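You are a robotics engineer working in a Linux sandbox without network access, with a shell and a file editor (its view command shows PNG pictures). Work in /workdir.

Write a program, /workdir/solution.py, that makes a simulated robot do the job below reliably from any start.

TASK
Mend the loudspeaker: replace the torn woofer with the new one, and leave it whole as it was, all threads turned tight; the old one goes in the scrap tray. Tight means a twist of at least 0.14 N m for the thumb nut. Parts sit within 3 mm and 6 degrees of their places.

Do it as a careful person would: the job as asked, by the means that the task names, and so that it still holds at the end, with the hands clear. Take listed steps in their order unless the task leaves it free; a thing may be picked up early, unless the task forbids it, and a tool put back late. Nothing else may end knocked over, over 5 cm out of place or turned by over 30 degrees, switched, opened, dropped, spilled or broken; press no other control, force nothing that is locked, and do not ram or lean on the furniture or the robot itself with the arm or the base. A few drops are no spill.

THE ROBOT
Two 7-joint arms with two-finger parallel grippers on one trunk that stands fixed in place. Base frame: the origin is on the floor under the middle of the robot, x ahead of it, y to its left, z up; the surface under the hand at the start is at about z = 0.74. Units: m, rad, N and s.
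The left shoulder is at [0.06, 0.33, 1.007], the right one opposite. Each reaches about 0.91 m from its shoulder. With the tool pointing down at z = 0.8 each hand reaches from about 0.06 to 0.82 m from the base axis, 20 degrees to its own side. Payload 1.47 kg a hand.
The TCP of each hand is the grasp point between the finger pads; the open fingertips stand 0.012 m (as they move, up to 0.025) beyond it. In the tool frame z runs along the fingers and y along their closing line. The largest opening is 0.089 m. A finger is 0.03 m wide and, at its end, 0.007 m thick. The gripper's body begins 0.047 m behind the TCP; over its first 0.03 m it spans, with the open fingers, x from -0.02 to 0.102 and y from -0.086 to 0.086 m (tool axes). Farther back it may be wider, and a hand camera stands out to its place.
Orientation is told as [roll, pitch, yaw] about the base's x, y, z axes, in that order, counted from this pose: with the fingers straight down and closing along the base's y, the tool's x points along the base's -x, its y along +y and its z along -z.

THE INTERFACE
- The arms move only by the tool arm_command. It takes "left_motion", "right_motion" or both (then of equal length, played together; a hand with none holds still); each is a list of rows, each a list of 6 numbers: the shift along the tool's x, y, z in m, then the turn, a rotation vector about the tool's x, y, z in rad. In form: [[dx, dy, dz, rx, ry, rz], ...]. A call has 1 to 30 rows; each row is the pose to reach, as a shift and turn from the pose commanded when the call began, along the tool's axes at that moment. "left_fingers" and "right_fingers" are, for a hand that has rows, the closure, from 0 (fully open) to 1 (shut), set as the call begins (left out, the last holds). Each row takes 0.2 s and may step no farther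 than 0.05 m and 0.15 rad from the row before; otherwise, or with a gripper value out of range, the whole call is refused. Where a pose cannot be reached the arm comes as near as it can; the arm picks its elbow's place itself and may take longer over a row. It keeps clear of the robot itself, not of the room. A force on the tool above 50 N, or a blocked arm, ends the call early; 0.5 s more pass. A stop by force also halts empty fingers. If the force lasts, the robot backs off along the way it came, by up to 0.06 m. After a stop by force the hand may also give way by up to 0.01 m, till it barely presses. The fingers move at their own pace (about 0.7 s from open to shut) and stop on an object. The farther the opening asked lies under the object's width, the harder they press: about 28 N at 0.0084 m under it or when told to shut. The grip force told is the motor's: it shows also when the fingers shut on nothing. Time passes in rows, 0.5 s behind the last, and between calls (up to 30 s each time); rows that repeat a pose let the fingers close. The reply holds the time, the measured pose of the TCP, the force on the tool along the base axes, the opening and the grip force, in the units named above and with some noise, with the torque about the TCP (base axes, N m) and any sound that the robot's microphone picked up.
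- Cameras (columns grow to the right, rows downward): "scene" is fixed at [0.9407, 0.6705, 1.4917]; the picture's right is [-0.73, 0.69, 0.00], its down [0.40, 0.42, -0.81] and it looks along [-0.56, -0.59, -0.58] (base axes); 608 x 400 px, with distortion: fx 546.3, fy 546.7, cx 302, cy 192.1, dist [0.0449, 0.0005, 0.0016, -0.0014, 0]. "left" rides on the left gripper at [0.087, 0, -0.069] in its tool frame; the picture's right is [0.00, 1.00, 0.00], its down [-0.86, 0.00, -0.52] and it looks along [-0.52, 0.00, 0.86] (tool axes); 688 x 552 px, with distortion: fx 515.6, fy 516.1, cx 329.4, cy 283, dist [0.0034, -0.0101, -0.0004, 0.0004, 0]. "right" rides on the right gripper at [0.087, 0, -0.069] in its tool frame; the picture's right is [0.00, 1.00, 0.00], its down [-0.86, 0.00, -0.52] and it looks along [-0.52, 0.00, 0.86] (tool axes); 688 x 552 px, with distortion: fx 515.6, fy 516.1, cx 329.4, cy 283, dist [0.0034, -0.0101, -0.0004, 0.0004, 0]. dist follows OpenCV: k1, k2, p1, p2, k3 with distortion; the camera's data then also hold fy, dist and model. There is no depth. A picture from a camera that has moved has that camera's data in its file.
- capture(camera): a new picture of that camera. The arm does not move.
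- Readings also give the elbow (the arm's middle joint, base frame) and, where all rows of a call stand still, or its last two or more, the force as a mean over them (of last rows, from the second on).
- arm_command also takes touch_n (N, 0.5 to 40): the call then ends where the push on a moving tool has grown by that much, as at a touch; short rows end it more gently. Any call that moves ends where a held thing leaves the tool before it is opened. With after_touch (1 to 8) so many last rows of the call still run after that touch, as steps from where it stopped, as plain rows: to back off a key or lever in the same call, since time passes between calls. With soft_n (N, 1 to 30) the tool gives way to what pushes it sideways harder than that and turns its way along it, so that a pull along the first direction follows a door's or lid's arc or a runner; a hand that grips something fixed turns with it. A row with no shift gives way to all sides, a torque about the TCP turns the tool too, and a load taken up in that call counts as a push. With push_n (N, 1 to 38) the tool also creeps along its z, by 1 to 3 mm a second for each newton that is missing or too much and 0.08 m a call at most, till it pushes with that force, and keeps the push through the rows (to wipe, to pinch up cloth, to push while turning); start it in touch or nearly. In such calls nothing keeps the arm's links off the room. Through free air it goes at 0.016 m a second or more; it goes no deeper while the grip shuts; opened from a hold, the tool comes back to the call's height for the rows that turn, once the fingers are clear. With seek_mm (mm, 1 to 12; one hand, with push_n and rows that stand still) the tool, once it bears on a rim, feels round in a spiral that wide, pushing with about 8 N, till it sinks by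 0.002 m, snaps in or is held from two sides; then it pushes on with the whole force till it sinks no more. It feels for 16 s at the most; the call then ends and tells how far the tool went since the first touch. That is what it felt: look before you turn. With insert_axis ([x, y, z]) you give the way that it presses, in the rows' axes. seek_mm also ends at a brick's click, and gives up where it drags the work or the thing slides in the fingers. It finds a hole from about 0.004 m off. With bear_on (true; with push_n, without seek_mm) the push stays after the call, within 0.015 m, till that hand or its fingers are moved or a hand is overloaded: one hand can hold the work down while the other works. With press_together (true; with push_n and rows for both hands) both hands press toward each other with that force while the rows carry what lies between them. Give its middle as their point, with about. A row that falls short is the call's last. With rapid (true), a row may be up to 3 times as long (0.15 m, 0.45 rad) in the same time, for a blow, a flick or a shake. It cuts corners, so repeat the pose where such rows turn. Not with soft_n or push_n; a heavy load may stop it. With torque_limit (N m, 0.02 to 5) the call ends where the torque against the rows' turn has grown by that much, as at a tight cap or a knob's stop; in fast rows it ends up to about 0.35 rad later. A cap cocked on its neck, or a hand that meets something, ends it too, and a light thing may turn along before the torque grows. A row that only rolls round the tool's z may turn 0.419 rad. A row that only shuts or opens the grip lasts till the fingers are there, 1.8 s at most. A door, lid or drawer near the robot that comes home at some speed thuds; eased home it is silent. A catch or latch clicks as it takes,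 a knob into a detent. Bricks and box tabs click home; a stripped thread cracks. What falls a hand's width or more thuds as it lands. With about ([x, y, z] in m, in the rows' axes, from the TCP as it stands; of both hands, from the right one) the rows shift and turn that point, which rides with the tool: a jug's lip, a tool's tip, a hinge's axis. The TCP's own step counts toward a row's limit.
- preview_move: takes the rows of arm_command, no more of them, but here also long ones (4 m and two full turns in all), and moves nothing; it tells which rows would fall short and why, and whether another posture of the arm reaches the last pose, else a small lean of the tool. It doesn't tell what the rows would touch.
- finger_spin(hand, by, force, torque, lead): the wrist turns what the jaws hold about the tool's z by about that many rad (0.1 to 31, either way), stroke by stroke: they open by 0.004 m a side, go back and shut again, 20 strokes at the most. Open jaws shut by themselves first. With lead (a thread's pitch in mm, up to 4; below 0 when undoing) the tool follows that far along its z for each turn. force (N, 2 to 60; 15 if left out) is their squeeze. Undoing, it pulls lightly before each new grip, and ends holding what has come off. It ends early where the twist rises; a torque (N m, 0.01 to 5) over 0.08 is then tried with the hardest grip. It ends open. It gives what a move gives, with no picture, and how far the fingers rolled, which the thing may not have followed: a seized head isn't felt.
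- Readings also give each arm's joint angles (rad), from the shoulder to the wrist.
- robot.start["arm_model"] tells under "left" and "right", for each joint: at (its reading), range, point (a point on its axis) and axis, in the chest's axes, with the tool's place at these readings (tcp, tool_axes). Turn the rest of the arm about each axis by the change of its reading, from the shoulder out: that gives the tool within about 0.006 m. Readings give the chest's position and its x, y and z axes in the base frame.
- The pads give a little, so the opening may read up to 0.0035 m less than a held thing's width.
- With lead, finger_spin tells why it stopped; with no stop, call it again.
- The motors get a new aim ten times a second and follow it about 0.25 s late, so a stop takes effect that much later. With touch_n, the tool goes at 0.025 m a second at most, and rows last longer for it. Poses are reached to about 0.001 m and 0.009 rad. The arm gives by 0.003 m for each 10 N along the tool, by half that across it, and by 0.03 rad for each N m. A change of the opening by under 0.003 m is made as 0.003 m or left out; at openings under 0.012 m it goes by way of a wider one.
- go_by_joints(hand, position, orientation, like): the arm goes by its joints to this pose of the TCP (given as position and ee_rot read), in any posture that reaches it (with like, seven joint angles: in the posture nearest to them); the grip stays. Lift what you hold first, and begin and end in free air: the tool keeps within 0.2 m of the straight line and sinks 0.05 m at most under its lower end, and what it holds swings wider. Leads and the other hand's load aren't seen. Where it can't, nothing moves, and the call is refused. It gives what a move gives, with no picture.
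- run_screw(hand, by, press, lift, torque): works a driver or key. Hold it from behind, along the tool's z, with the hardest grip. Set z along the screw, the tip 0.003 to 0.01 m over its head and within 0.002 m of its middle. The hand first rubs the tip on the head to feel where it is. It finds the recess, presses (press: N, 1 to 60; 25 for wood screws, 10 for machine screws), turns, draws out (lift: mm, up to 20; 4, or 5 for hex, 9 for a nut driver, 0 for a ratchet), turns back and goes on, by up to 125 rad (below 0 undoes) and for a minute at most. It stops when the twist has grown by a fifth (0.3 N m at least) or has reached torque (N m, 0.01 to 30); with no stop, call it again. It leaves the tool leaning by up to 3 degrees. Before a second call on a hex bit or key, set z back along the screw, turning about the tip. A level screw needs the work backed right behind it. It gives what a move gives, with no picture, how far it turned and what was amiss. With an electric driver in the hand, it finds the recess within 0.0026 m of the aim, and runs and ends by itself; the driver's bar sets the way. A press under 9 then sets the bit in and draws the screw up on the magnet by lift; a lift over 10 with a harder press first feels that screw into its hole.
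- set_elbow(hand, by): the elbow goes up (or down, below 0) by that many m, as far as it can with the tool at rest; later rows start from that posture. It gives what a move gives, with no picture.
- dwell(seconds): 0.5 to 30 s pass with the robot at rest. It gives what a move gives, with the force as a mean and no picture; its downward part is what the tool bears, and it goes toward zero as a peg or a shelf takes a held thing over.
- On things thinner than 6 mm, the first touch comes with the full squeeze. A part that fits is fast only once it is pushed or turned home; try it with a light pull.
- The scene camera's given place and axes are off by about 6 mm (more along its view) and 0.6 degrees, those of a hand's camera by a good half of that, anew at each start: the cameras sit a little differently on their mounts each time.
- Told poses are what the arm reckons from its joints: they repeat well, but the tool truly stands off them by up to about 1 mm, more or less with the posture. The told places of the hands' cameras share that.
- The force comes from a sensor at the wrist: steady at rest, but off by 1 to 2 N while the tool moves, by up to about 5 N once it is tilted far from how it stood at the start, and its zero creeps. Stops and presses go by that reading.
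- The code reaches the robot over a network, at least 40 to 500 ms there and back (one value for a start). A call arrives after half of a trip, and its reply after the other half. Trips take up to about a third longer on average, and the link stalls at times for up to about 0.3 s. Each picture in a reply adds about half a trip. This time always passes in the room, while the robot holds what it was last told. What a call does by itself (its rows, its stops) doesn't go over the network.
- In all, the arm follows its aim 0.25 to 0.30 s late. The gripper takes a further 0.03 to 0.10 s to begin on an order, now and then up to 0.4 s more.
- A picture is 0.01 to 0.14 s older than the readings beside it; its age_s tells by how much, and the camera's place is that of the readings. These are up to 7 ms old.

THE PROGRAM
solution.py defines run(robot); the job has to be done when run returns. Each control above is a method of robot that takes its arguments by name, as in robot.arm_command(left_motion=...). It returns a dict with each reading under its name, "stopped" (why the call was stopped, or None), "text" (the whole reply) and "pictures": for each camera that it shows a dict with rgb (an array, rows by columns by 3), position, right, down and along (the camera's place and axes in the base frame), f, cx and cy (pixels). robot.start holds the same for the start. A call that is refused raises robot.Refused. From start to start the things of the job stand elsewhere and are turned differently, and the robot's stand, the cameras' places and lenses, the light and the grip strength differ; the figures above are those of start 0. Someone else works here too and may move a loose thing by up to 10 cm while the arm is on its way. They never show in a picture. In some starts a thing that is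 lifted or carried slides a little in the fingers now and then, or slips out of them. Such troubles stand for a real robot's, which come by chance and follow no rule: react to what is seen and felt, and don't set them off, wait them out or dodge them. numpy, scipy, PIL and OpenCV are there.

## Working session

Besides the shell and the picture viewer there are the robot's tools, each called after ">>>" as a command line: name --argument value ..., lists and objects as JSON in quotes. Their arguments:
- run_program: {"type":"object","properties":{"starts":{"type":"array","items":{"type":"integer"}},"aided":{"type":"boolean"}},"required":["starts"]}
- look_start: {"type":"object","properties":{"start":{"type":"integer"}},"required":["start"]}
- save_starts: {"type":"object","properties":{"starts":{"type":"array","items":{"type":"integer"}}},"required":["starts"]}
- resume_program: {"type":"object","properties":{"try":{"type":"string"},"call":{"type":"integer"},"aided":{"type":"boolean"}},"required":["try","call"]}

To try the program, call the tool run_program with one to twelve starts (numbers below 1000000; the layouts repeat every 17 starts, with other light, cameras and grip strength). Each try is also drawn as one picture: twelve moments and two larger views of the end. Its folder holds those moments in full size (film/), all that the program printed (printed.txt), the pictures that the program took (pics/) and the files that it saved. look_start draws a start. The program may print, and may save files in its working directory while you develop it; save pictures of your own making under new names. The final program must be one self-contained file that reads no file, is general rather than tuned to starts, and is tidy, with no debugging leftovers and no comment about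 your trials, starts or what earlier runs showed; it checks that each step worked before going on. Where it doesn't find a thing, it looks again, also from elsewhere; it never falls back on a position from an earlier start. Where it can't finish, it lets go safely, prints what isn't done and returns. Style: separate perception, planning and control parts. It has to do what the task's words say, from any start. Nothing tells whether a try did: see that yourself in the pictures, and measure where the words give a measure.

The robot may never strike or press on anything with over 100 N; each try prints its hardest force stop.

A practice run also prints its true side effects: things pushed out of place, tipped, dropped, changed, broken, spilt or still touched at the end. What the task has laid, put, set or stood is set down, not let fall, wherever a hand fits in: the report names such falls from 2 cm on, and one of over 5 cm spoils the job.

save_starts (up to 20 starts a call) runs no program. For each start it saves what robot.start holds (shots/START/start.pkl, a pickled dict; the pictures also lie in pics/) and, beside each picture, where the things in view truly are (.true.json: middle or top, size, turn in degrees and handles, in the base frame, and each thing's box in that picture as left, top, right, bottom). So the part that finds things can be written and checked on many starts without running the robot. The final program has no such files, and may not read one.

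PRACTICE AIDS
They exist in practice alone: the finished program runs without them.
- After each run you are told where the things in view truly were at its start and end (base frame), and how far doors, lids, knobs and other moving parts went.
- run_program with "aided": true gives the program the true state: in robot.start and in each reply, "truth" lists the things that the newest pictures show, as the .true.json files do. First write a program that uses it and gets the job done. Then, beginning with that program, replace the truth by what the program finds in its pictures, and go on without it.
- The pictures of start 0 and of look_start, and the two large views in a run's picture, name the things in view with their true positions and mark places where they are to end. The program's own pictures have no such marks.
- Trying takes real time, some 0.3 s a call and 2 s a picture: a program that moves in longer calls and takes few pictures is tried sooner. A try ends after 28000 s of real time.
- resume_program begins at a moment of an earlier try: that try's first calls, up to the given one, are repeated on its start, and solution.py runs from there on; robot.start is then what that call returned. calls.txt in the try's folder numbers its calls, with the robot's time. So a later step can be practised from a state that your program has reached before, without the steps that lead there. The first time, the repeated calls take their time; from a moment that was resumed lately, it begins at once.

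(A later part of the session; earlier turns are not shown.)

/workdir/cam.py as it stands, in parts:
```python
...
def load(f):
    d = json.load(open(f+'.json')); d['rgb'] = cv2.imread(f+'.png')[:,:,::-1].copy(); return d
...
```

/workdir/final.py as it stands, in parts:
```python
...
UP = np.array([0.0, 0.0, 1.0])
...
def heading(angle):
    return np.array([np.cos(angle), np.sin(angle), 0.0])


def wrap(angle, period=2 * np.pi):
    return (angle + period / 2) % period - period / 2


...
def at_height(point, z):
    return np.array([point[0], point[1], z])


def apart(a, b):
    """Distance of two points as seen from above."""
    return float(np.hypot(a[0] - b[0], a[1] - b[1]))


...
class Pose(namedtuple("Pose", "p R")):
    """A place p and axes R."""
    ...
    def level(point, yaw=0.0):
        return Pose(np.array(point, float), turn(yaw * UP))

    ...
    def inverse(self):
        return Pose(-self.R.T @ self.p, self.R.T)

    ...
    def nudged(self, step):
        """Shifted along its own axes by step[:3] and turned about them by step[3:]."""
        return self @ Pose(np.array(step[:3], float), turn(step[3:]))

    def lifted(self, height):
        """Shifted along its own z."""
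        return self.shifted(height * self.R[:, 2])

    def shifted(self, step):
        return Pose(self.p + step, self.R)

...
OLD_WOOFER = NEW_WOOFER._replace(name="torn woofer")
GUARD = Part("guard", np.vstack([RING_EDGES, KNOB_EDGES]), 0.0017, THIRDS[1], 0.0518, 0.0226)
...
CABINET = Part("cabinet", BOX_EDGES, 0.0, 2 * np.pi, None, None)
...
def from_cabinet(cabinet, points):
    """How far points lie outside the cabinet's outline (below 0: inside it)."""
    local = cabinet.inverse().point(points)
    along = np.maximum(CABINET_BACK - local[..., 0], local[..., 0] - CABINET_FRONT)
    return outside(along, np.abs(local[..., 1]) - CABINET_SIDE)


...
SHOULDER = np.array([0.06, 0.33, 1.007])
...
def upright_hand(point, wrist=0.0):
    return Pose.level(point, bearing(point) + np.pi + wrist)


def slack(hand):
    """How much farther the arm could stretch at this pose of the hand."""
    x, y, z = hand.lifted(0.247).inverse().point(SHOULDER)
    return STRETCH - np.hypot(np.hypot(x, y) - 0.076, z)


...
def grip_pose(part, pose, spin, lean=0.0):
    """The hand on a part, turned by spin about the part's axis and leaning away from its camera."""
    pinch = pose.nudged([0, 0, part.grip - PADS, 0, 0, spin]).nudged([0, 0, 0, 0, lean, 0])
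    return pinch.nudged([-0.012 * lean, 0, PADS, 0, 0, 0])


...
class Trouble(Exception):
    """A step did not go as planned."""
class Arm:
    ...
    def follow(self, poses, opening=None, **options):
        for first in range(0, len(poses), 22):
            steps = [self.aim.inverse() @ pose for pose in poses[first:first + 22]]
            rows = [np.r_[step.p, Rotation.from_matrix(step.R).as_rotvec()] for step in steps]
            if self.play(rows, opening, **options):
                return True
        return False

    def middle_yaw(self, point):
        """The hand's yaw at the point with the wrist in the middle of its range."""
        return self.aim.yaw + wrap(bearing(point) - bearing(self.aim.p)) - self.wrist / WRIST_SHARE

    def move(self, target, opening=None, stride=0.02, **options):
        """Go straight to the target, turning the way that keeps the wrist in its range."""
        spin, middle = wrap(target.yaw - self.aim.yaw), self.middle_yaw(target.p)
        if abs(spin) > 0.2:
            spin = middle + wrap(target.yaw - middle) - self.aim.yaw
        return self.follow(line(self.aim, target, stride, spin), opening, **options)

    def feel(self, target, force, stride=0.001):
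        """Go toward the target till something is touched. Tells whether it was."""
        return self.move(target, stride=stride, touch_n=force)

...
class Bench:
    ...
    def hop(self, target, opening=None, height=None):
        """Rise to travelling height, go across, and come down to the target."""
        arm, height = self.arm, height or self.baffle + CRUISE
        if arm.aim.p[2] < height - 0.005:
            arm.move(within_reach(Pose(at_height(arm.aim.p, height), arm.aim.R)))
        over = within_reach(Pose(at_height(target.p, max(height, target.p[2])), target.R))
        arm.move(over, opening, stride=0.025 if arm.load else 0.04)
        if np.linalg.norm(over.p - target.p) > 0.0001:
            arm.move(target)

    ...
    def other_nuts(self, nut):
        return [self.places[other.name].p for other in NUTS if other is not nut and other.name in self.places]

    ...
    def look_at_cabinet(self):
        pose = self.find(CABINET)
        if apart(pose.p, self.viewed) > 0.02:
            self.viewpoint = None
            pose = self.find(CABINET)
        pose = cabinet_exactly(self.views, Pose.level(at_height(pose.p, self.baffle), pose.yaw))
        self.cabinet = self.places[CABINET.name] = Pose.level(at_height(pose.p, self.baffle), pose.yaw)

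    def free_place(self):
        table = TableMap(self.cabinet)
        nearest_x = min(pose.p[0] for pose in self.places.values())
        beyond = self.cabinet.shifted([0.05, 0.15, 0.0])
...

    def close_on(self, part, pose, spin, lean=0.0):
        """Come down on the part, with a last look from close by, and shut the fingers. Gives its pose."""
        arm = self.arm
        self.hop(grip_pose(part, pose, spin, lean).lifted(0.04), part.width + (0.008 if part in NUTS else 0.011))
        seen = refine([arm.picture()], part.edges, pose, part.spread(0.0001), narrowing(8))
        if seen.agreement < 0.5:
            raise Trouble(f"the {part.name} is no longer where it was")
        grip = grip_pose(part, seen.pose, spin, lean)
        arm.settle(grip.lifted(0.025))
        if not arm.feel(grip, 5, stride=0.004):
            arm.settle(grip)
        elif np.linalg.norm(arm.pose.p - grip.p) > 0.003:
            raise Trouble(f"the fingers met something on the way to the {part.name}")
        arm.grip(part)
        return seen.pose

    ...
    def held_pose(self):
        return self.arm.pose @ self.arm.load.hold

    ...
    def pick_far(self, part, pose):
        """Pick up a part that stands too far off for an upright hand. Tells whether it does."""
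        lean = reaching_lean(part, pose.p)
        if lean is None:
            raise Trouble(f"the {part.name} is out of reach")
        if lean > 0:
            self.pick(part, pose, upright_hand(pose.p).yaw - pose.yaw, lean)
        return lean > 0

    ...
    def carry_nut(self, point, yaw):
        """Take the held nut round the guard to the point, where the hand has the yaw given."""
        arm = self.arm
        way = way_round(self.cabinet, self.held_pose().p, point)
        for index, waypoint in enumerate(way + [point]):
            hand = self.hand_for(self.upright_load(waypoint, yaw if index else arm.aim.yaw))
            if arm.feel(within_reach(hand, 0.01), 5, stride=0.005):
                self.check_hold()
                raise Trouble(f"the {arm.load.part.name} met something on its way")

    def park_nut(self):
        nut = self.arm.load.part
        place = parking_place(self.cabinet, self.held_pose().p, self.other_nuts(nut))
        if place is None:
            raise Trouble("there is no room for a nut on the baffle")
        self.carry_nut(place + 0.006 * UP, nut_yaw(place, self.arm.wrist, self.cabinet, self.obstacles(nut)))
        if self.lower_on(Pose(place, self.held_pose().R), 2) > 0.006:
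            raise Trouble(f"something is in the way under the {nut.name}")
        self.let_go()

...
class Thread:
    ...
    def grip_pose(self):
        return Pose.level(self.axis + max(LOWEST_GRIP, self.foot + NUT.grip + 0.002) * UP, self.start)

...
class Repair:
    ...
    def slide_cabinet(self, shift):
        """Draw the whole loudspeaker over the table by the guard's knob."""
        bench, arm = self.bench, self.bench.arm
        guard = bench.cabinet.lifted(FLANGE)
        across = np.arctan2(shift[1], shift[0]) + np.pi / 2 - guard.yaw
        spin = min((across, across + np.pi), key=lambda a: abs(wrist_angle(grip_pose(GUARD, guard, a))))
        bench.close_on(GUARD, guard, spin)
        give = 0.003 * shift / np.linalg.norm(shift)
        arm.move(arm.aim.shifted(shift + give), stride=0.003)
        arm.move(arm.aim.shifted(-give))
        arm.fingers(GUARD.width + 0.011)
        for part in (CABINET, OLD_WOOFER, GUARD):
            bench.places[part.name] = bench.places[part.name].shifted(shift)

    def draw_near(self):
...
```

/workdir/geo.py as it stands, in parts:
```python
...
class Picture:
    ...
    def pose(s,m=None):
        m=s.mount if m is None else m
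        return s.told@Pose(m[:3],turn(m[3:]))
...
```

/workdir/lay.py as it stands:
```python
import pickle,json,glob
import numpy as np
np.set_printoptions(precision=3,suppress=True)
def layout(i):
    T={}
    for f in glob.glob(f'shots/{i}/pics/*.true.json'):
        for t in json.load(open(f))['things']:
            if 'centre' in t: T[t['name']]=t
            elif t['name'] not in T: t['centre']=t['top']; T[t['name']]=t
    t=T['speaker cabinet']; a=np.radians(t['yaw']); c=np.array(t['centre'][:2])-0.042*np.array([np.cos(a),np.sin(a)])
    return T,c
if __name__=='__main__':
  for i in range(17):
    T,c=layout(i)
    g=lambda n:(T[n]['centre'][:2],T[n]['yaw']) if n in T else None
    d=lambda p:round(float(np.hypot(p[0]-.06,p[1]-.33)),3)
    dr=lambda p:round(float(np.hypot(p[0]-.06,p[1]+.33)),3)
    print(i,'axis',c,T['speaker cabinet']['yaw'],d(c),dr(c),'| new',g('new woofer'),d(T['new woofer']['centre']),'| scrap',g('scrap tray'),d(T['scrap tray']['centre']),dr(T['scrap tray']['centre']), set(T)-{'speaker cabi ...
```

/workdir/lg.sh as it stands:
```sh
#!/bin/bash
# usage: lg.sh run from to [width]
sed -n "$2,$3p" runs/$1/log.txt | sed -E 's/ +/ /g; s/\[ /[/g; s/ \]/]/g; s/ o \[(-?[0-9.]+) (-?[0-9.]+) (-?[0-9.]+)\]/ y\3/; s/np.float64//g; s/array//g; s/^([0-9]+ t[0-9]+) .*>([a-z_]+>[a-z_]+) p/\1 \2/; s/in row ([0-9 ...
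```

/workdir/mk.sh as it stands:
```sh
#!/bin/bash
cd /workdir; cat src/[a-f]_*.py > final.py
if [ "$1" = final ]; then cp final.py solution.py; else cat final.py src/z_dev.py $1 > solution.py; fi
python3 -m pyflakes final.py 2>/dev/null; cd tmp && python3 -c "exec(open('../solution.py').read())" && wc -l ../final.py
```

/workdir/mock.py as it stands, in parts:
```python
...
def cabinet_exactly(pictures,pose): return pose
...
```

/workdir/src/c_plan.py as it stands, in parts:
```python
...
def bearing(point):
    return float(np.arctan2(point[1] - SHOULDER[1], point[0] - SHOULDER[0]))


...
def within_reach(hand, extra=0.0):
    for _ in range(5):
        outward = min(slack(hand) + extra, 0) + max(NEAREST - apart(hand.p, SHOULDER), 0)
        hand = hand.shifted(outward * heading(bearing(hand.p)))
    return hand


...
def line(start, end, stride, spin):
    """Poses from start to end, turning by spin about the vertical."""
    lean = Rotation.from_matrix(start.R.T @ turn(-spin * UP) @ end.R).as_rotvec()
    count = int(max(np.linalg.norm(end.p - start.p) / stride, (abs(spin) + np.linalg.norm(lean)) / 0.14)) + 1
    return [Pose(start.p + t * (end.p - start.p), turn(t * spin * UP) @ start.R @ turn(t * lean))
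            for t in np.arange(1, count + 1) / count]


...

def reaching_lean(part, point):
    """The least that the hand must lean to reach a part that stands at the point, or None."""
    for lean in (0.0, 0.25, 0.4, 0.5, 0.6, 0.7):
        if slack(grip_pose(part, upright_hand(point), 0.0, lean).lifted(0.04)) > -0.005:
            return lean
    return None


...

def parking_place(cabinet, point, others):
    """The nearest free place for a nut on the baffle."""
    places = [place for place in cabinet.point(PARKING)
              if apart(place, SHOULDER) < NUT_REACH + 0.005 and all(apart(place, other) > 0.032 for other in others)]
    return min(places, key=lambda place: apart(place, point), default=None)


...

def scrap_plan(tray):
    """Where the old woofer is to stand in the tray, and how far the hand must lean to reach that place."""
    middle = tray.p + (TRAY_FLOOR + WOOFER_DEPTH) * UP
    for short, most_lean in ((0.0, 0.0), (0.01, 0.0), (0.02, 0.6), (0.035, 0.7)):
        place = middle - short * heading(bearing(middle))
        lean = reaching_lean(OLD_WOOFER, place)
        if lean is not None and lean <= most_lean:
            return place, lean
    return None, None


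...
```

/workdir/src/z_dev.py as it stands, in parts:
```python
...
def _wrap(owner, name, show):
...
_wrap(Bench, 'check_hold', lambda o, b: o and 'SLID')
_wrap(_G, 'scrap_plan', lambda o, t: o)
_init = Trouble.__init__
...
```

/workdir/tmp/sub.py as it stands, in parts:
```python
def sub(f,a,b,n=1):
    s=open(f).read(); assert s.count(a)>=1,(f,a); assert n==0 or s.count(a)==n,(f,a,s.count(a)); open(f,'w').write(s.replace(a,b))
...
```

```bash
cd /workdir && grep -c "" /dev/null; for d in runs/009* runs/011*; do echo "$d: $(grep -h 'TROUBLE' $d/log.txt | sed -E 's/TROUBLE [0-9]+ //' | sort | uniq -c | tr '\n' ';' | cut -c1-260) SLID=$(grep -c 'SLID' $d/log.txt)"; done; cat mock.py
```

```text
0
runs/009_start10:      10 a pose was out of reach;      2 the first thumb nut has slid in the fingers;      1 the second thumb nut has slid in the fingers; SLID=4
runs/009_start13:       9 a pose was out of reach;      1 the guard is no longer where it was; SLID=0
runs/009_start14:  SLID=1
runs/009_start17:  SLID=0
runs/009_start18:       1 the fingers met something on the way to the third thumb nut;      4 the third thumb nut has slid in the fingers; SLID=4
runs/009_start2:  SLID=0
runs/009_start20:       9 something is in the way under the third thumb nut;      1 the third thumb nut has slid in the fingers; SLID=1
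runs/009_start25:  SLID=0
runs/009_start29:       1 the fingers met something on the way to the first thumb nut;      1 the guard slipped out of the fingers;      4 the second thumb nut has slid in the fingers; SLID=4
runs/009_start32:       1 the first thumb nut has slid in the fingers; SLID=1
runs/009_start33:  SLID=0
runs/009_start7:       1 the guard does not go down over the studs; SLID=1
runs/011_start10:  SLID=0
runs/011_start13:      10 a pose was out of reach;      2 the torn woofer is nowhere to be seen;      1 the torn woofer slipped out of the fingers; SLID=5
runs/011_start18:       3 the second thumb nut met something on its way;      1 the third thumb nut has slid in the fingers; SLID=2
runs/011_start29:       1 the second thumb nut has slid in the fingers; SLID=1
runs/011_start38:  SLID=0
runs/011_start39:       1 the fingers met something on the way to the second thumb nut; SLID=1
runs/011_start40:  SLID=1
runs/011_start43:  SLID=0
runs/011_start44:  SLID=0
runs/011_start45:       1 the guard is no longer where it was;      1 the new woofer does not go down over the studs; SLID=2
runs/011_start47:      13 a pose was out of reach; SLID=5
runs/011_start49:      13 the second thumb nut met something on its way; SLID=1
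import sys
exec(open('final.py').read())
from lay import layout
np.set_printoptions(precision=4, suppress=True, linewidth=200)
class Refused(Exception): pass
class Mock:
    Refused=Refused
    def __init__(s,i,slip=0.0,seed=0):
        T,c=layout(i); a=np.radians(T['speaker cabinet']['yaw']); s.cab=Pose.level([*c,0.862],a)
        b=np.radians(T['new woofer']['yaw'])
        s.P={'torn woofer':s.cab,'guard':s.cab.lifted(FLANGE),'new woofer':Pose.level(at_height(T['new woofer']['centre'],0.8)-0.007*heading(b),b)}
        s.tray=Pose.level(at_height(T['scrap tray']['centre'],0.74),np.radians(T['scrap tray']['yaw'])); s.blue=s.P['new woofer'].p
        s.turn={}
        for n,st in zip(NUTS,s.cab.point(STUDS)): s.P[n.name]=Pose.level(st+NUT_SEAT*UP); s.turn[n.name]=0.0
        s.h={'left':Pose.level([0.4,0.2,1.1]),'right':Pose.level([0.38,-0.1,1.1])}; s.w=0.089; s.held=None; s.t=0; s.fz=0; s.mz=0; s.q=0
        s.start=s.reply(); s.pics=0; s.minslack=1; s.maxq=0; s.slip=slip; s.rng=np.random.default_rng(seed); s.air=0; s.calls=0
    def reply(s,stopped=None):
        r=dict(stopped=stopped,text='',clock=s.t)
        for k,h in s.h.items():
            r.update({k+'_position':list(h.p),k+'_ee_rot':list(Rotation.from_matrix(h.R).as_euler('xyz')),k+'_contact_force':[0,0,s.fz],k+'_moment':[0,0,s.mz],k+'_elbow':list(SHOULDER),k+'_grip_width':s.w,k+'_joint angles':[0]*6+[s.q*0.94]})
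        return r
    def capture(s,camera): s.pics+=1; return dict(pictures={camera:None})
    def go_by_joints(s,hand,position,orientation,like): s.h[hand]=Pose.level(position,orientation[2]); s.q=0; return s.reply()
    def floor(s,name,p):
        on=from_cabinet(s.cab,p)<0
        if 'nut' in name: return 0.874 if any(apart(p,t)<0.003 for t in s.cab.point(STUDS)) else 0.862 if on else 0.74
        if name=='guard': return 0.866 if on else 0.74
        return (0.862 if apart(p,s.cab.p)<0.003 else 0.918) if on else 0.8 if min(apart(p,s.tray.p),apart(p,s.blue))<0.07 else 0.796
    def drop(s):
        n=s.held; s.held=None
        if n and n not in s.turn: p=s.P[n]; s.P[n]=Pose.level(at_height(p.p,s.floor(n,p.p)),p.yaw)
    def arm_command(s,left_motion=None,right_motion=None,left_fingers=None,touch_n=None,torque_limit=None,**kw):
        side='left' if left_motion else 'right'; rows=np.array(left_motion or right_motion); assert len(rows)<=30,len(rows)
        prev=np.zeros(6); s.calls+=1
        for r in rows:
            d=r-prev; ang=(Rotation.from_rotvec(prev[3:]).inv()*Rotation.from_rotvec(r[3:])).magnitude(); prev=r
            assert np.linalg.norm(d[:3])<=0.05 and ang<=(0.419 if np.abs(d[[0,1,3,4]]).max()<1e-9 else 0.15),(r,d)
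        h0=s.h[side]; s.t+=0.8; s.fz=0
        if left_fingers is not None:
            assert 0<=left_fingers<=1
            if left_fingers==1:
                s.w=0
                for part in [GUARD,OLD_WOOFER,NEW_WOOFER]+NUTS:
                    if np.linalg.norm(s.P[part.name].point([0,0,part.grip-PADS])-h0.point([0,0,-PADS]))<0.009: s.held=part.name; s.w=part.width; s.hold=h0.inverse()@s.P[part.name]
            else: s.w=0.089*(1-left_fingers); s.drop(); s.mz=0
        for r in rows:
            h=h0.nudged((r.reshape(2,3)@TOOL_AXES).ravel()); old=s.h[side]; s.t+=0.2; dy=wrap(h.yaw-old.yaw); n=s.held
            if side=='left':
                s.q+=dy-wrap(bearing(h.p)-bearing(old.p)); s.maxq=max(s.maxq,abs(s.q*0.94)); s.minslack=min(s.minslack,slack(h))
                if s.w==0 and touch_n and apart(h.p,s.cab.p)<0.01 and h.p[2]<0.9275: return s.reply('touch')
            s.h[side]=h
            if not n or side=='right': continue
            if n=='guard' and len(s.turn)==3:
                d=at_height(h.p-old.p,0); s.cab=s.cab.shifted(d)
                for k in s.P:
                    if k!='new woofer' or from_cabinet(s.cab,s.P[k].p)<0:
                        if from_cabinet(s.cab,s.P[k].p)<0: s.P[k]=s.P[k].shifted(d)
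                continue
            if n in s.turn:
                s.turn[n]+=dy; s.mz=max(0,-s.turn[n]*0.5); s.P[n]=Pose.level(at_height(s.P[n].p,0.868+s.turn[n]*PITCH/2/np.pi))
                if touch_n and (h@s.hold).p[2]-s.P[n].p[2]>0.0012: s.h[side]=old; return s.reply('touch')
                if s.turn[n]>38: del s.turn[n]
                if torque_limit and s.mz>torque_limit: return s.reply('torque')
                continue
            p=h@s.hold; f=s.floor(n,p.p)
            if 'nut' in n and f==0.874 and p.p[2]<0.8742 and dy<-0.2: s.turn[n]=37.5; s.P[n]=Pose.level(at_height(p.p,f)); s.hold=h.inverse()@s.P[n]; continue
            if p.p[2]<f-1e-4 and touch_n and h.p[2]<old.p[2]: s.h[side]=h.shifted((f-p.p[2])*UP); s.P[n]=s.h[side]@s.hold; return s.reply('touch')
            assert p.p[2]>f-0.002,(n,p.p,f)
            s.P[n]=p
            if p.p[2]>f+0.003:
                s.air+=0.2
                if s.rng.random()<s.slip: s.drop(); s.w=0; return s.reply('left the tool')
        return s.reply()
def truth(part,near):
    if part.name=='cabinet': return M.cab
    if part is SCRAP_TRAY: return M.tray
    if 'nut' in part.name: return min((M.P[n.name] for n in NUTS),key=lambda p:np.linalg.norm(p.p-near))
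    return M.P[part.name]
def cabinet_exactly(pictures,pose): return pose
class Picture:
    def __init__(s,*a): s.mount=np.zeros(6)
def detect(pic,part,centre,radius):
    ts=[M.P[n.name] for n in NUTS] if 'nut' in part.name else [truth(part,centre)]
    return [Sighting(t,0.9,1) for t in ts if apart(t.p,centre)<radius and abs(t.p[2]-centre[2])<0.015]
def refine(pics,edges,guess,*a,**k):
    ts=[M.cab] if len(edges)>len(BOX_EDGES)-1 and (edges[0]==BOX_EDGES[0]).all() else [M.tray] if edges is SCRAP_TRAY.edges else [M.P[p.name] for p in [GUARD,OLD_WOOFER,NEW_WOOFER]+NUTS if p.edges is edges]
    t=min(ts,key=lambda p:np.linalg.norm(p.p-guess.p))
    if edges is NUT_EDGES: t=Pose(t.p,guess.R)
    return Sighting(t,0.9 if np.linalg.norm(t.p-guess.p)<0.012 else 0.2,1)
def coloured_as(pic,part,pose): return 'woofer' not in part.name or np.linalg.norm(M.P[part.name].p-pose.p)<1e-6
def pose_in_hand(pic,part,hand,e): return Sighting(e,0.9,1)
def _add(s,pic): s.bare=(s.points[...,0]>0.33)&(np.linalg.norm((s.points-M.tray.p)[...,:2],axis=2)>0.12)&(np.linalg.norm((s.points-M.blue)[...,:2],axis=2)>0.12)
TableMap.add=_add
for i in range(17):
    M=Mock(i,float(sys.argv[1]) if len(sys.argv)>1 else 0,i); run(M)
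    print(i,'t %.0f calls %d pics %d air %.0f slack %.3f q %.2f'%(M.t,M.calls,M.pics,M.air,M.minslack,M.maxq),np.round(list(M.turn.values()),2),'old off %.3f'%apart(M.P['torn woofer'].p,M.tray.p),scrap_plan(M.tray)[1],np.degrees(wrap(M.P['guard'].yaw-M.cab.yaw)).round(),np.degrees(wrap(M.P['new woofer'].yaw-M.cab.yaw)).round())
```

```bash
cd /workdir && ./lg.sh 011_start13 724 777 220; grep -n "SLID" -B1 runs/011_start13/log.txt | grep pose_in_hand | cut -c1-220; cat runs/011_start13/printed.txt | tail -5
```

```text
555 t1226 pick>close_on [0.6056 0.0888 0.9804] y1.682 F [0.2 0.4 0.3] Mz 0.0 w 0.0343 q7 -1.328 es 0.03 
556 t1228 pick>close_on [0.6054 0.0889 0.9252] y1.682 F [0.5 0.6 0.3] Mz -0.01 w 0.0343 q7 -1.379 es 0.03 
557 pic scrap_woofer>pick>close_on
558 t1230 close_on>settle [0.6076 0.0851 0.9128] y1.684 F [0.2 0.6 0.3] Mz -0.01 w 0.0343 q7 -1.379 es 0.03 
559 t1232 close_on>settle [0.6061 0.0841 0.9114] y1.682 F [0.1 0.6 0.4] Mz 0.01 w 0.0343 q7 -1.379 es 0.03 
560 t1234 close_on>feel [0.6075 0.0736 0.8888] y1.682 F [0. 0.5 0.6] Mz 0.0 w 0.0343 q7 -1.379 es 0.04 
561 t1235 close_on>settle [0.6075 0.0748 0.8885] y1.684 F [-0.1 0.4 0.5] Mz 0.01 w 0.0343 q7 -1.381 es 0.04 
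562 t1236 close_on>settle [0.6075 0.0744 0.8886] y1.677 F [0.3 0.2 0.6] Mz 0.0 w 0.0343 q7 -1.377 es 0.04 
563 t1238 grip>fingers [0.6074 0.0744 0.8885] y1.677 F [0.12 0.65 0.64] Mz 0.1 w 0.0242 q7 -1.379 es 0.04 
 # close_on ('torn woofer', 'moved', ([0.1, 0.4, -0.]))
564 pic scrap_woofer>pick
 # pose_in_hand ('torn woofer', 'p [0.6069 0.0709 0.8621] y -83.7 tilt 0.2 | err mm [-0.4 -0. 0.4] true yaw -84.0 tilt 0', 'a 0.92', 'change', ([-0.1, -0.9, -0.3]), (0.2))
565 t1240 pick>feel [0.6071 0.0737 0.903] y1.677 F [0.2 0.6 -4.2] Mz -0.01 w 0.0242 q7 -1.363 es 0.04 
566 t1242 set_down>carry [0.6067 0.0741 0.9737] y1.677 F [0.1 0.4 -4.5] Mz 0.0 w 0.0242 q7 -1.299 es 0.03 
567 t1246 set_down>carry [0.6051 -0.2359 0.9737] y2.342 F [-0.1 0.3 -3.3] Mz 0.02 w 0.0242 q7 0.017 es 0.00 
568 t1248 set_down>carry [0.6216 -0.253 0.8776] y2.342 F [0.1 0.5 -4.1] Mz -0.02 w 0.0242 q7 0.014 es -0.00 ['left hand out of reach, approached as far as the arm can: row 6 (row 6: the arm is stretched; short by 0.02 m 
TROUBLE 568 a pose was out of reach
569 t1250 seat>carry [0.605 -0.2364 0.9757] y2.342 F [0.4 0.4 0.1] Mz -0.03 w 0.0 q7 0.014 es 0.00 STOP row 5 (left hand): the held thing left the tool ['heard: thud']
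TROUBLE 569 the torn woofer slipped out of the fingers
570 t1252 free_hand>fingers p [0.6051 -0.2364 0.9759] y2.342 F [0.03 0.48 -0.02] Mz -0.01 w 0.0281 q7 0.014 es -0.00 
-- pass after call 570
571 t1255 two_views>view [0.5794 -0.1788 0.9771] y3.04 F [0.1 0.3 -0.2] Mz 0.0 w 0.0889 q7 0.688 es -0.01 ['left hand out of reach, approached as far as the arm can: row 8 (row 8: the arm is stretched; short by 0.007 m a
TROUBLE 571 a pose was out of reach
-- pass after call 571
572 t1257 two_views>view [0.5595 -0.1317 0.9796] y-2.644 F [0. 0.1 -0.1] Mz 0.0 w 0.0889 q7 1.216 es -0.00 
573 pic scrap_woofer>find>two_views>view
574 t1262 two_views>view [0.5038 -0.1855 0.9802] y1.033 F [0.2 -0.1 0.2] Mz 0.0 w 0.0889 q7 -1.178 es 0.01 
575 pic scrap_woofer>find>two_views>view
 # recognise ('scrap tray', 'p [0.641 -0.275 0.7401] y 76.2 tilt 0.0 | err mm [9. -2. 0.1] true yaw -104.0 tilt 0', 0.67)
576 t1266 two_views>view [0.5061 -0.1289 1.0675] y1.037 F [-0.8 0.3 0.] Mz 0.0 w 0.0889 q7 -1.237 es 0.01 
577 pic scrap_woofer>find>two_views>view
578 t1272 two_views>view [0.5027 -0.1328 1.0677] y-2.641 F [0. 0. 0.] Mz 0.0 w 0.0889 q7 1.292 es -0.00 
579 pic scrap_woofer>find>two_views>view
 # recognise ('torn woofer', '[(([0.5371, -0.208 , 0.8247]), 91.0, 94)]', None)
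580 t1276 survey>view [0.5168 -0.107 1.0826] y-1.646 F [0. 0.3 -0.4] Mz 0.0 w 0.0889 q7 2.21 es -0.01 
581 pic scrap_woofer>find>leads>survey>view
582 t1287 survey>view [0.4818 -0.1403 1.0827] y1.611 F [-0.3 0. -0.1] Mz -0.01 w 0.0889 q7 -0.635 es 0.01 
583 t1289 survey>view [0.4787 -0.1439 1.0819] y1.335 F [0.1 -0.1 -0.3] Mz -0.01 w 0.0889 q7 -0.895 es 0.01 
584 pic scrap_woofer>find>leads>survey>view
585 t1297 survey>scene [0.3991 0.3606 1.1993] y-3.051 F [0.1 -0.2 0.] Mz 0.01 w 0.0889 q7 0.072 es 0.02 
586 pic scrap_woofer>find>leads>survey>scene
587 t1309 survey>view [0.5585 0.4365 1.1118] y-0.714 F [-0.1 0.1 0.2] Mz 0.0 w 0.0889 q7 2.199 es -0.00 
588 pic scrap_woofer>find>leads>survey>view
589 t1317 survey>view [0.5824 0.153 1.1118] y-1.241 F [0. 0.5 -0.1] Mz 0.0 w 0.0889 q7 2.244 es 0.00 
590 pic scrap_woofer>find>leads>survey>view
591 t1324 survey>view [0.5021 -0.0949 1.1114] y-1.663 F [-0.3 0.1 0.] Mz 0.01 w 0.0889 q7 2.299 es 0.01 
592 pic scrap_woofer>find>leads>survey>view
593 t1334 survey>view [0.3806 -0.145 1.112] y2.161 F [0.1 0.2 -0.2] Mz 0.01 w 0.0889 q7 0.138 es 0.04 
594 pic scrap_woofer>find>leads>survey>view
595 t1342 survey>view [0.4044 0.2951 1.1114] y3.039 F [-0.2 -0.3 0.4] Mz 0.01 w 0.0889 q7 -0.065 es -0.02 
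596 pic scrap_woofer>find>leads>survey>view
TROUBLE 596 the torn woofer is nowhere to be seen
TROUBLE 596 the torn woofer is nowhere to be seen
597 t1348 withdraw p [0.3996 0.3609 1.1991] y-3.056 F [0.1 0. 0.1] Mz -0.01 w 0.0889 q7 -0.024 es -0.01 
435-   # pose_in_hand ('torn woofer', 'p [0.6068 0.0715 0.9471] y -83.7 tilt 0.1 | err mm [-0.5 -0.4 -0.6] true yaw -84.0 tilt 0', 'a 0.96', 'change', array([-0.9,  1.8,  0.2]), np.float64(0.2))
440-   # pose_in_hand ('torn woofer', 'p [0.6051 0.0703 0.8786] y -83.5 tilt 1.8 | err mm [-0.1  0.3  0.9] true yaw -84.0 tilt 0', 'a 0.83', 'change', array([ 0.9, -1.8,  0.5]), np.float64(1.9))
481-   # pose_in_hand ('torn woofer', 'p [0.6076 0.0716 0.9449] y -85.6 tilt 3.9 | err mm [ 0.1 -0.4  2.2] true yaw -86.0 tilt 0', 'a 0.80', 'change', array([-0.7,  0.8, -2.8]), np.float64(3.7))
486-   # pose_in_hand ('torn woofer', 'p [0.6065 0.0709 0.876 ] y -83.9 tilt 3.5 | err mm [-1.7  1.  -0.7] true yaw -84.0 tilt 3', 'a 0.95', 'change', array([ 0.6, -1.1, -2.3]), np.float64(3.6))
568-   # pose_in_hand ('torn woofer', 'p [0.6077 0.071  0.9426] y -83.9 tilt 0.2 | err mm [-0.6  0.1 -0.1] true yaw -84.0 tilt 0', 'a 0.95', 'change', array([-0.5, -0. , -2.8]), np.float64(0.1))
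Trouble: a pose was out of reach.
Trouble: the torn woofer slipped out of the fingers.
Trouble: a pose was out of reach.
Trouble: the torn woofer is nowhere to be seen.
Stopped: the torn woofer is nowhere to be seen. Not done: putting the torn woofer in the scrap tray; fitting the new woofer; fitting the guard; tightening the first thumb nut; tightening the second thumb nut; tightening the third thumb nut; seeing that the torn woofer is still in the scrap tray.
```

View /workdir/runs/011_start13/film.png

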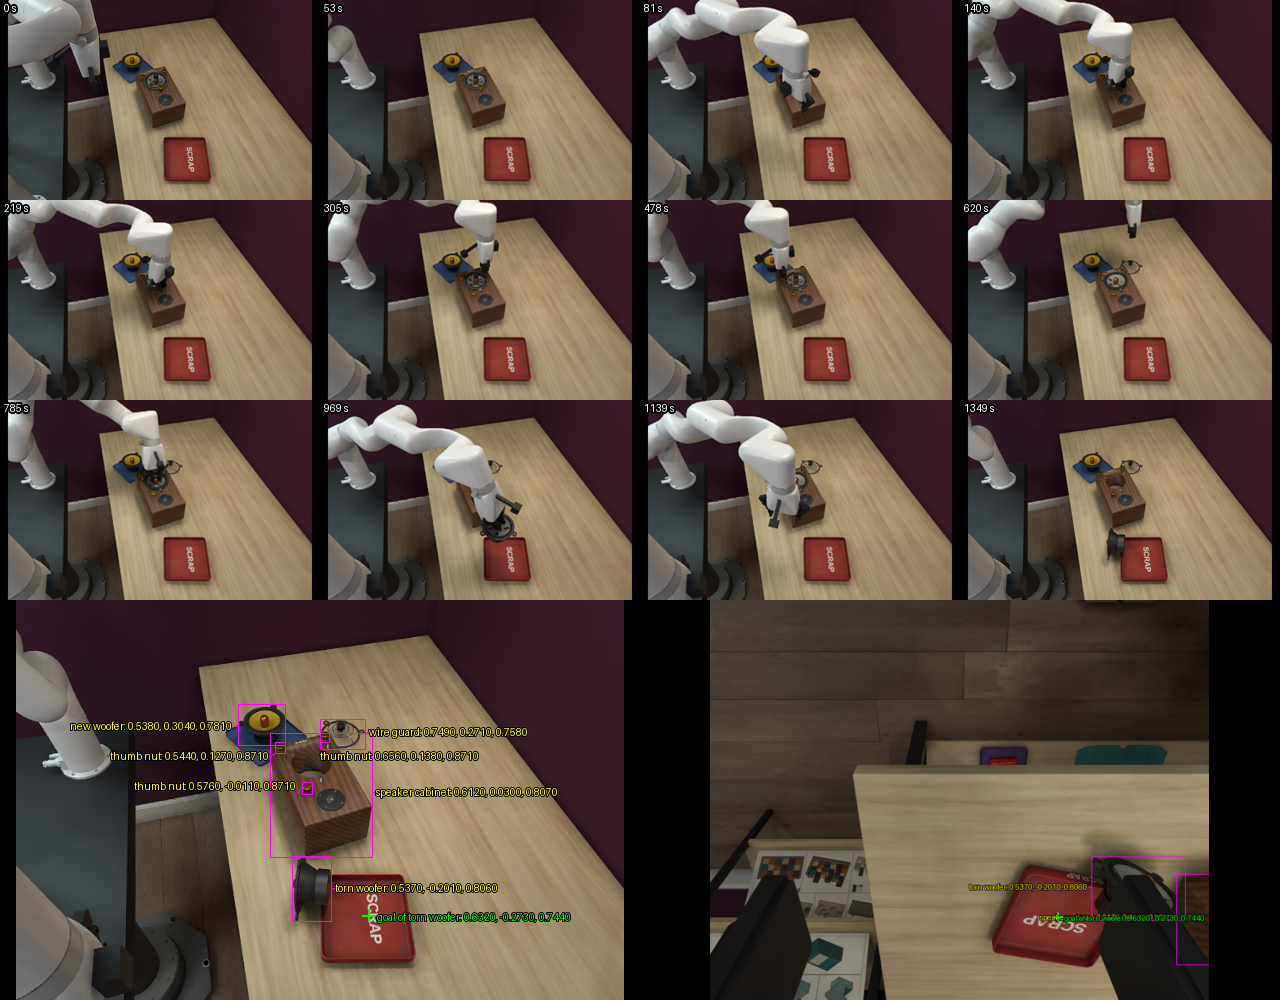

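```bash
cd /workdir && cat > tmp/r1.py <<'EOF'
exec(open('final.py').read())
np.set_printoptions(precision=4, suppress=True)
h=Pose.level([0.6227,-0.2534,0.8807],2.36).nudged([0,0,0,0,0.4,0]); print('achieved',slack(h))
h=Pose.level([0.6079,-0.2364,0.9732],2.36).nudged([0,0,0,0,0.4,0]); print('over',slack(h))
for d in (0.70,0.72,0.74,0.78,0.80,0.823,0.843,0.87,0.9):
    p=at_height(SHOULDER+d*heading(-0.8),0.8)
    print(d,[ (l,round(slack(grip_pose(OLD_WOOFER,upright_hand(p),0,l)),3),round(slack(grip_pose(OLD_WOOFER,upright_hand(p),0,l).shifted(0.035*UP)),3)) for l in (0,0.25,0.4,0.5,0.6,0.7,0.85)])
EOF
python3 tmp/r1.py | sed 's/np.float64//g'; grep -n "out of reach" runs/011_start*/log.txt | grep -v "start13\|start47" | cut -c1-330 | head; sed -n 332,352p runs/009_start13/log.txt | cut -c1-200
```

```text
achieved -0.005350064329659676
over -0.00016104052797549784
0.7 [(0, (0.016), (0.011)), (0.25, (0.078), (0.075)), (0.4, (0.112), (0.11)), (0.5, (0.132), (0.131)), (0.6, (0.15), (0.15)), (0.7, (0.165), (0.167)), (0.85, (0.181), (0.185))]
0.72 [(0, (-0.004), (-0.009)), (0.25, (0.058), (0.055)), (0.4, (0.092), (0.09)), (0.5, (0.112), (0.111)), (0.6, (0.13), (0.13)), (0.7, (0.145), (0.147)), (0.85, (0.161), (0.165))]
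0.74 [(0, (-0.024), (-0.029)), (0.25, (0.038), (0.035)), (0.4, (0.072), (0.07)), (0.5, (0.092), (0.091)), (0.6, (0.11), (0.11)), (0.7, (0.125), (0.127)), (0.85, (0.141), (0.145))]
0.78 [(0, (-0.064), (-0.068)), (0.25, (-0.001), (-0.005)), (0.4, (0.032), (0.03)), (0.5, (0.052), (0.051)), (0.6, (0.07), (0.07)), (0.7, (0.085), (0.087)), (0.85, (0.102), (0.106))]
0.8 [(0, (-0.084), (-0.088)), (0.25, (-0.021), (-0.024)), (0.4, (0.012), (0.01)), (0.5, (0.032), (0.031)), (0.6, (0.05), (0.05)), (0.7, (0.065), (0.067)), (0.85, (0.082), (0.086))]
0.823 [(0, (-0.107), (-0.111)), (0.25, (-0.044), (-0.047)), (0.4, (-0.011), (-0.013)), (0.5, (0.009), (0.008)), (0.6, (0.027), (0.027)), (0.7, (0.042), (0.044)), (0.85, (0.059), (0.063))]
0.843 [(0, (-0.127), (-0.131)), (0.25, (-0.064), (-0.067)), (0.4, (-0.031), (-0.032)), (0.5, (-0.011), (-0.011)), (0.6, (0.007), (0.007)), (0.7, (0.022), (0.024)), (0.85, (0.039), (0.043))]
0.87 [(0, (-0.154), (-0.157)), (0.25, (-0.091), (-0.094)), (0.4, (-0.058), (-0.059)), (0.5, (-0.038), (-0.038)), (0.6, (-0.02), (-0.02)), (0.7, (-0.005), (-0.003)), (0.85, (0.013), (0.016))]
0.9 [(0, (-0.184), (-0.187)), (0.25, (-0.121), (-0.124)), (0.4, (-0.088), (-0.089)), (0.5, (-0.068), (-0.068)), (0.6, (-0.05), (-0.05)), (0.7, (-0.034), (-0.033)), (0.85, (-0.017), (-0.014))]
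   # scrap_plan (array([ 0.631 , -0.2611,  0.7999]), 0.5)
263 t641 scrap_woofer>pick>close_on p [0.6047 0.0938 0.9802] o [-0.003  0.501  1.679] F [0.5 0.4 0.4] Mz -0.05 w 0.0347 q7 -1.51  
264 t642 scrap_woofer>pick>close_on p [0.6055 0.0945 0.924 ] o [-0.002  0.501  1.681] F [0.8 0.5 0.5] Mz -0.06 w 0.0347 q7 -1.592  
265 pic scrap_woofer>pick>close_on
266 t644 scrap_woofer>pick>close_on>settle p [0.6062 0.0867 0.9107] o [-0.003  0.501  1.681] F [0.5 0.5 0.4] Mz -0.04 w 0.0347 q7 -1.599  
267 t646 scrap_woofer>pick>close_on>settle p [0.6061 0.0883 0.9104] o [-0.003  0.501  1.681] F [0.4 0.4 0.6] Mz -0.04 w 0.0347 q7 -1.602  
268 t647 scrap_woofer>pick>close_on>settle p [0.6059 0.0873 0.9113] o [0.005 0.496 1.686] F [0.2 0.4 0.3] Mz -0.02 w 0.0347 q7 -1.588  
269 t648 scrap_woofer>pick>close_on>settle p [0.606  0.0881 0.9104] o [-0.004  0.501  1.681] F [0.2 0.1 0.4] Mz -0.02 w 0.0347 q7 -1.602  
270 t649 scrap_woofer>pick>close_on>settle p [0.6057 0.0869 0.9114] o [-0.004  0.499  1.681] F [0.7 0.2 0.4] Mz -0.06 w 0.0347 q7 -1.597  
271 t652 scrap_woofer>pick>close_on>feel p [0.6068 0.0756 0.889 ] o [0.005 0.497 1.684] F [0.5 0.5 0.5] Mz -0.05 w 0.0347 q7 -1.604  
272 t653 scrap_woofer>pick>close_on>settle p [0.6069 0.0758 0.8892] o [0.005 0.497 1.684] F [0.44 0.5  0.4 ] Mz -0.04 w 0.0347 q7 -1.604  
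273 t654 scrap_woofer>pick>close_on>settle p [0.608  0.0755 0.8891] o [-0.005  0.501  1.679] F [0.6 0.5 0.3] Mz -0.05 w 0.0347 q7 -1.613  
274 t655 scrap_woofer>pick>close_on>settle p [0.6065 0.0763 0.8884] o [0.005 0.504 1.686] F [1.  0.3 0.5] Mz -0.08 w 0.0347 q7 -1.614  
275 t656 scrap_woofer>pick>close_on>settle p [0.6069 0.0752 0.8884] o [0.004 0.504 1.682] F [0.4 0.6 0.3] Mz -0.05 w 0.0347 q7 -1.613  
276 t658 scrap_woofer>pick>close_on>settle p [0.6074 0.0756 0.8896] o [0.    0.496 1.683] F [0.4 0.3 0.1] Mz -0.04 w 0.0347 q7 -1.604  
277 t659 scrap_woofer>pick>close_on>grip>fingers p [0.6077 0.0756 0.8896] o [-0.002  0.495  1.681] F [0.66 0.31 0.46] Mz -0.01 w 0.0242 q7 -1.604  
   # close_on ('torn woofer', 'moved', array([-0.,  0.,  0.]))
278 pic scrap_woofer>pick
   # pose_in_hand ('torn woofer', 'p [0.6076 0.0718 0.862 ] y -83.6 tilt 0.1 | err mm [-0.6 -0.1  0.3] true yaw -84.0 tilt 0', 'a 0.95', 'change', array([-0.3, -0.5, -0.4]), np.float64(0.1))
279 t662 scrap_woofer>pick>feel p [0.6076 0.0756 0.9054] o [0.    0.494 1.681] F [ 0.4  0.3 -4.2] Mz -0.04 w 0.0242 q7 -1.578  
280 t664 scrap_woofer>set_down>carry p [0.6071 0.0759 0.9751] o [0.001 0.496 1.682] F [ 0.5  0.5 -4.3] Mz -0.05 w 0.0242 q7 -1.471  
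```

```bash
cd /workdir && cat tmp/sub.py && cat > tmp/e1.py <<'EOF'
exec(open('tmp/sub.py').read())
sub(C,'''def reaching_lean(part, point):
    """The least that the hand must lean to reach a part that stands at the point, or None."""
    for lean in (0.0, 0.25, 0.4, 0.5, 0.6, 0.7):
        if slack(grip_pose(part, upright_hand(point), 0.0, lean).lifted(0.04)) > -0.005:
            return lean
    return None
''','''def reaching_lean(part, point, margin):
    """The least that the hand must lean to reach a part that stands at the point, or None."""
    for lean in (0.0, 0.25, 0.4, 0.5, 0.6, 0.7):
        hand = grip_pose(part, upright_hand(point), 0.0, lean)
        if min(slack(hand), slack(hand.shifted(0.035 * UP))) > margin:
            return lean
    return None
''')
sub(C,'''def scrap_plan(tray):''','''def scrap_plan(tray, margin):''')
sub(C,'''    for short, most_lean in ((0.0, 0.0), (0.01, 0.0), (0.02, 0.6), (0.035, 0.7)):
        place = middle - short * heading(bearing(middle))
        lean = reaching_lean(OLD_WOOFER, place)
''','''    for short, most_lean in ((0.0, 0.6), (0.02, 0.6), (0.04, 0.7)):
        place = middle - short * heading(bearing(middle))
        lean = reaching_lean(OLD_WOOFER, place, margin)
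''')
sub(C,'''def parking_place(cabinet, point, others):
    """The nearest free place for a nut on the baffle."""
''','''def parking_places(cabinet, point, others):
    """The free places for a nut on the baffle, the nearest to the point first."""
''')
sub(C,'''    return min(places, key=lambda place: apart(place, point), default=None)
''','''    return sorted(places, key=lambda place: apart(place, point))
''')
sub(D,'''    def move(self, target, opening=None, stride=0.02, **options):
        """Go straight to the target, turning the way that keeps the wrist in its range."""
        spin, middle = wrap(target.yaw - self.aim.yaw), self.middle_yaw(target.p)
        if abs(spin) > 0.2:
            spin = middle + wrap(target.yaw - middle) - self.aim.yaw
        return self.follow(line(self.aim, target, stride, spin), opening, **options)
''','''    def path(self, target, stride):
        """The straight way to the target, turning the way that keeps the wrist in its range."""
        spin, middle = wrap(target.yaw - self.aim.yaw), self.middle_yaw(target.p)
        if abs(spin) > 0.2:
            spin = middle + wrap(target.yaw - middle) - self.aim.yaw
        return line(self.aim, target, stride, spin)

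    def move(self, target, stride=0.02, **options):
        return self.follow(self.path(target, stride), **options)
''')
sub(E,'''        arm.move(over, opening, stride=0.025 if arm.load else 0.04)
''','''        arm.follow([within_reach(pose) for pose in arm.path(over, 0.025 if arm.load else 0.035)], opening)
''')
sub(E,'''        pose = cabinet_exactly(self.views, Pose.level(at_height(pose.p, self.baffle), pose.yaw))
        self.cabinet = self.places[CABINET.name] = Pose.level(at_height(pose.p, self.baffle), pose.yaw)
''','''        pose = cabinet_exactly(self.views, Pose.level(at_height(pose.p, self.baffle), pose.yaw))
        for name, place in self.places.items():
            if from_cabinet(self.cabinet, place.p) < 0:
                self.places[name] = pose @ self.cabinet.inverse() @ place
        self.cabinet = self.places[CABINET.name] = pose
''')
sub(E,'''        lean = reaching_lean(part, pose.p)
''','''        lean = reaching_lean(part, pose.p, self.margin() - 0.005)
''')
sub(E,'''    def close_on(self, part, pose, spin, lean=0.0):''','''    def margin(self):
        """The reach to keep in hand; more after a setback."""
        return 0.002 + 0.008 * (self.setbacks % 3)

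    def close_on(self, part, pose, spin, lean=0.0):''')
sub(E,'''            if arm.feel(within_reach(hand, 0.01), 5, stride=0.005):''','''            if arm.feel(within_reach(hand, 0.01), 5 if index else 12, stride=0.005):''')
sub(E,'''        nut = self.arm.load.part
        place = parking_place(self.cabinet, self.held_pose().p, self.other_nuts(nut))
        if place is None:
            raise Trouble("there is no room for a nut on the baffle")
''','''        """Stand the held nut on the baffle; after repeated setbacks, at another place."""
        nut = self.arm.load.part
        places = parking_places(self.cabinet, self.held_pose().p, self.other_nuts(nut))
        if not places:
            raise Trouble("there is no room for a nut on the baffle")
        place = places[self.setbacks // 3 % len(places)]
''')
sub(F,'''        for part in (CABINET, OLD_WOOFER, GUARD):
            bench.places[part.name] = bench.places[part.name].shifted(shift)
''','''        bench.places[CABINET.name] = bench.cabinet.shifted(shift)
''')
sub(F,"scrap_plan(tray)","scrap_plan(tray, bench.margin())")
sub(Z,"_wrap(_G, 'scrap_plan', lambda o, t: o)","_wrap(_G, 'scrap_plan', lambda o, *a: o)")
EOF
python3 tmp/e1.py && sed -i 's/scrap_plan(M.tray)\[1\]/scrap_plan(M.tray,0.002)[1]/' mock.py && grep -n "\.move(.*OPEN\|\.move(.*opening" src/*.py; ./mk.sh && python3 mock.py 2>&1 | grep -v "is mended"
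```

```text
def sub(f,a,b,n=1):
    s=open(f).read(); assert s.count(a)>=1,(f,a); assert n==0 or s.count(a)==n,(f,a,s.count(a)); open(f,'w').write(s.replace(a,b))
def between(f,a,b,new):
    s=open(f).read(); i=s.index(a); j=s.index(b,i); open(f,'w').write(s[:i]+new+s[j:])
A,B,C,D,E,F,Z=['src/'+n+'.py' for n in ('a_head','b_see','c_plan','d_arm','e_bench','f_job','z_dev')]
1434 ../final.py
0 t 986 calls 481 pics 78 air 56 slack -0.000 q 2.63 [-0.5  -0.45 -0.47] old off 0.000 0.0 0.0 0.0
1 t 1018 calls 502 pics 78 air 54 slack -0.000 q 2.63 [-0.44 -0.49 -0.47] old off 0.000 0.0 -0.0 0.0
2 t 1007 calls 501 pics 78 air 53 slack -0.000 q 2.63 [-0.45 -0.49 -0.47] old off 0.000 0.0 -0.0 0.0
3 t 979 calls 482 pics 78 air 53 slack -0.000 q 2.63 [-0.47 -0.46 -0.47] old off 0.000 0.25 0.0 0.0
4 t 1017 calls 504 pics 78 air 54 slack -0.000 q 2.63 [-0.46 -0.49 -0.47] old off 0.000 0.0 0.0 0.0
5 t 983 calls 482 pics 78 air 54 slack 0.039 q 2.63 [-0.47 -0.46 -0.47] old off 0.000 0.0 0.0 0.0
6 t 1000 calls 485 pics 78 air 55 slack 0.011 q 2.63 [-0.49 -0.47 -0.52] old off 0.000 0.0 0.0 0.0
7 t 991 calls 481 pics 78 air 55 slack 0.030 q 2.63 [-0.48 -0.47 -0.47] old off 0.000 0.0 -0.0 -0.0
8 t 1006 calls 494 pics 78 air 54 slack -0.000 q 2.63 [-0.47 -0.49 -0.47] old off 0.000 0.0 -0.0 0.0
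9 t 1003 calls 497 pics 78 air 54 slack -0.000 q 2.63 [-0.6  -0.49 -0.47] old off 0.000 0.0 0.0 0.0
10 t 1013 calls 501 pics 78 air 53 slack 0.040 q 2.63 [-0.47 -0.44 -0.53] old off 0.000 0.0 -0.0 -0.0
11 t 1012 calls 500 pics 78 air 54 slack -0.000 q 2.63 [-0.56 -0.47 -0.47] old off 0.000 0.0 -0.0 -0.0
12 t 1016 calls 503 pics 78 air 54 slack -0.000 q 2.63 [-0.47 -0.48 -0.47] old off 0.000 0.25 0.0 0.0
13 t 986 calls 482 pics 78 air 54 slack -0.000 q 2.63 [-0.47 -0.46 -0.47] old off 0.000 0.6 0.0 0.0
14 t 978 calls 483 pics 78 air 55 slack 0.024 q 2.63 [-0.47 -0.49 -0.47] old off 0.000 0.0 0.0 -0.0
15 t 1019 calls 496 pics 81 air 65 slack -0.000 q 2.73 [-0.45 -0.47 -0.45] old off 0.000 0.0 -0.0 0.0
16 t 999 calls 484 pics 78 air 54 slack -0.000 q 2.63 [-0.52 -0.47 -0.47] old off 0.000 0.25 -0.0 -0.0
```

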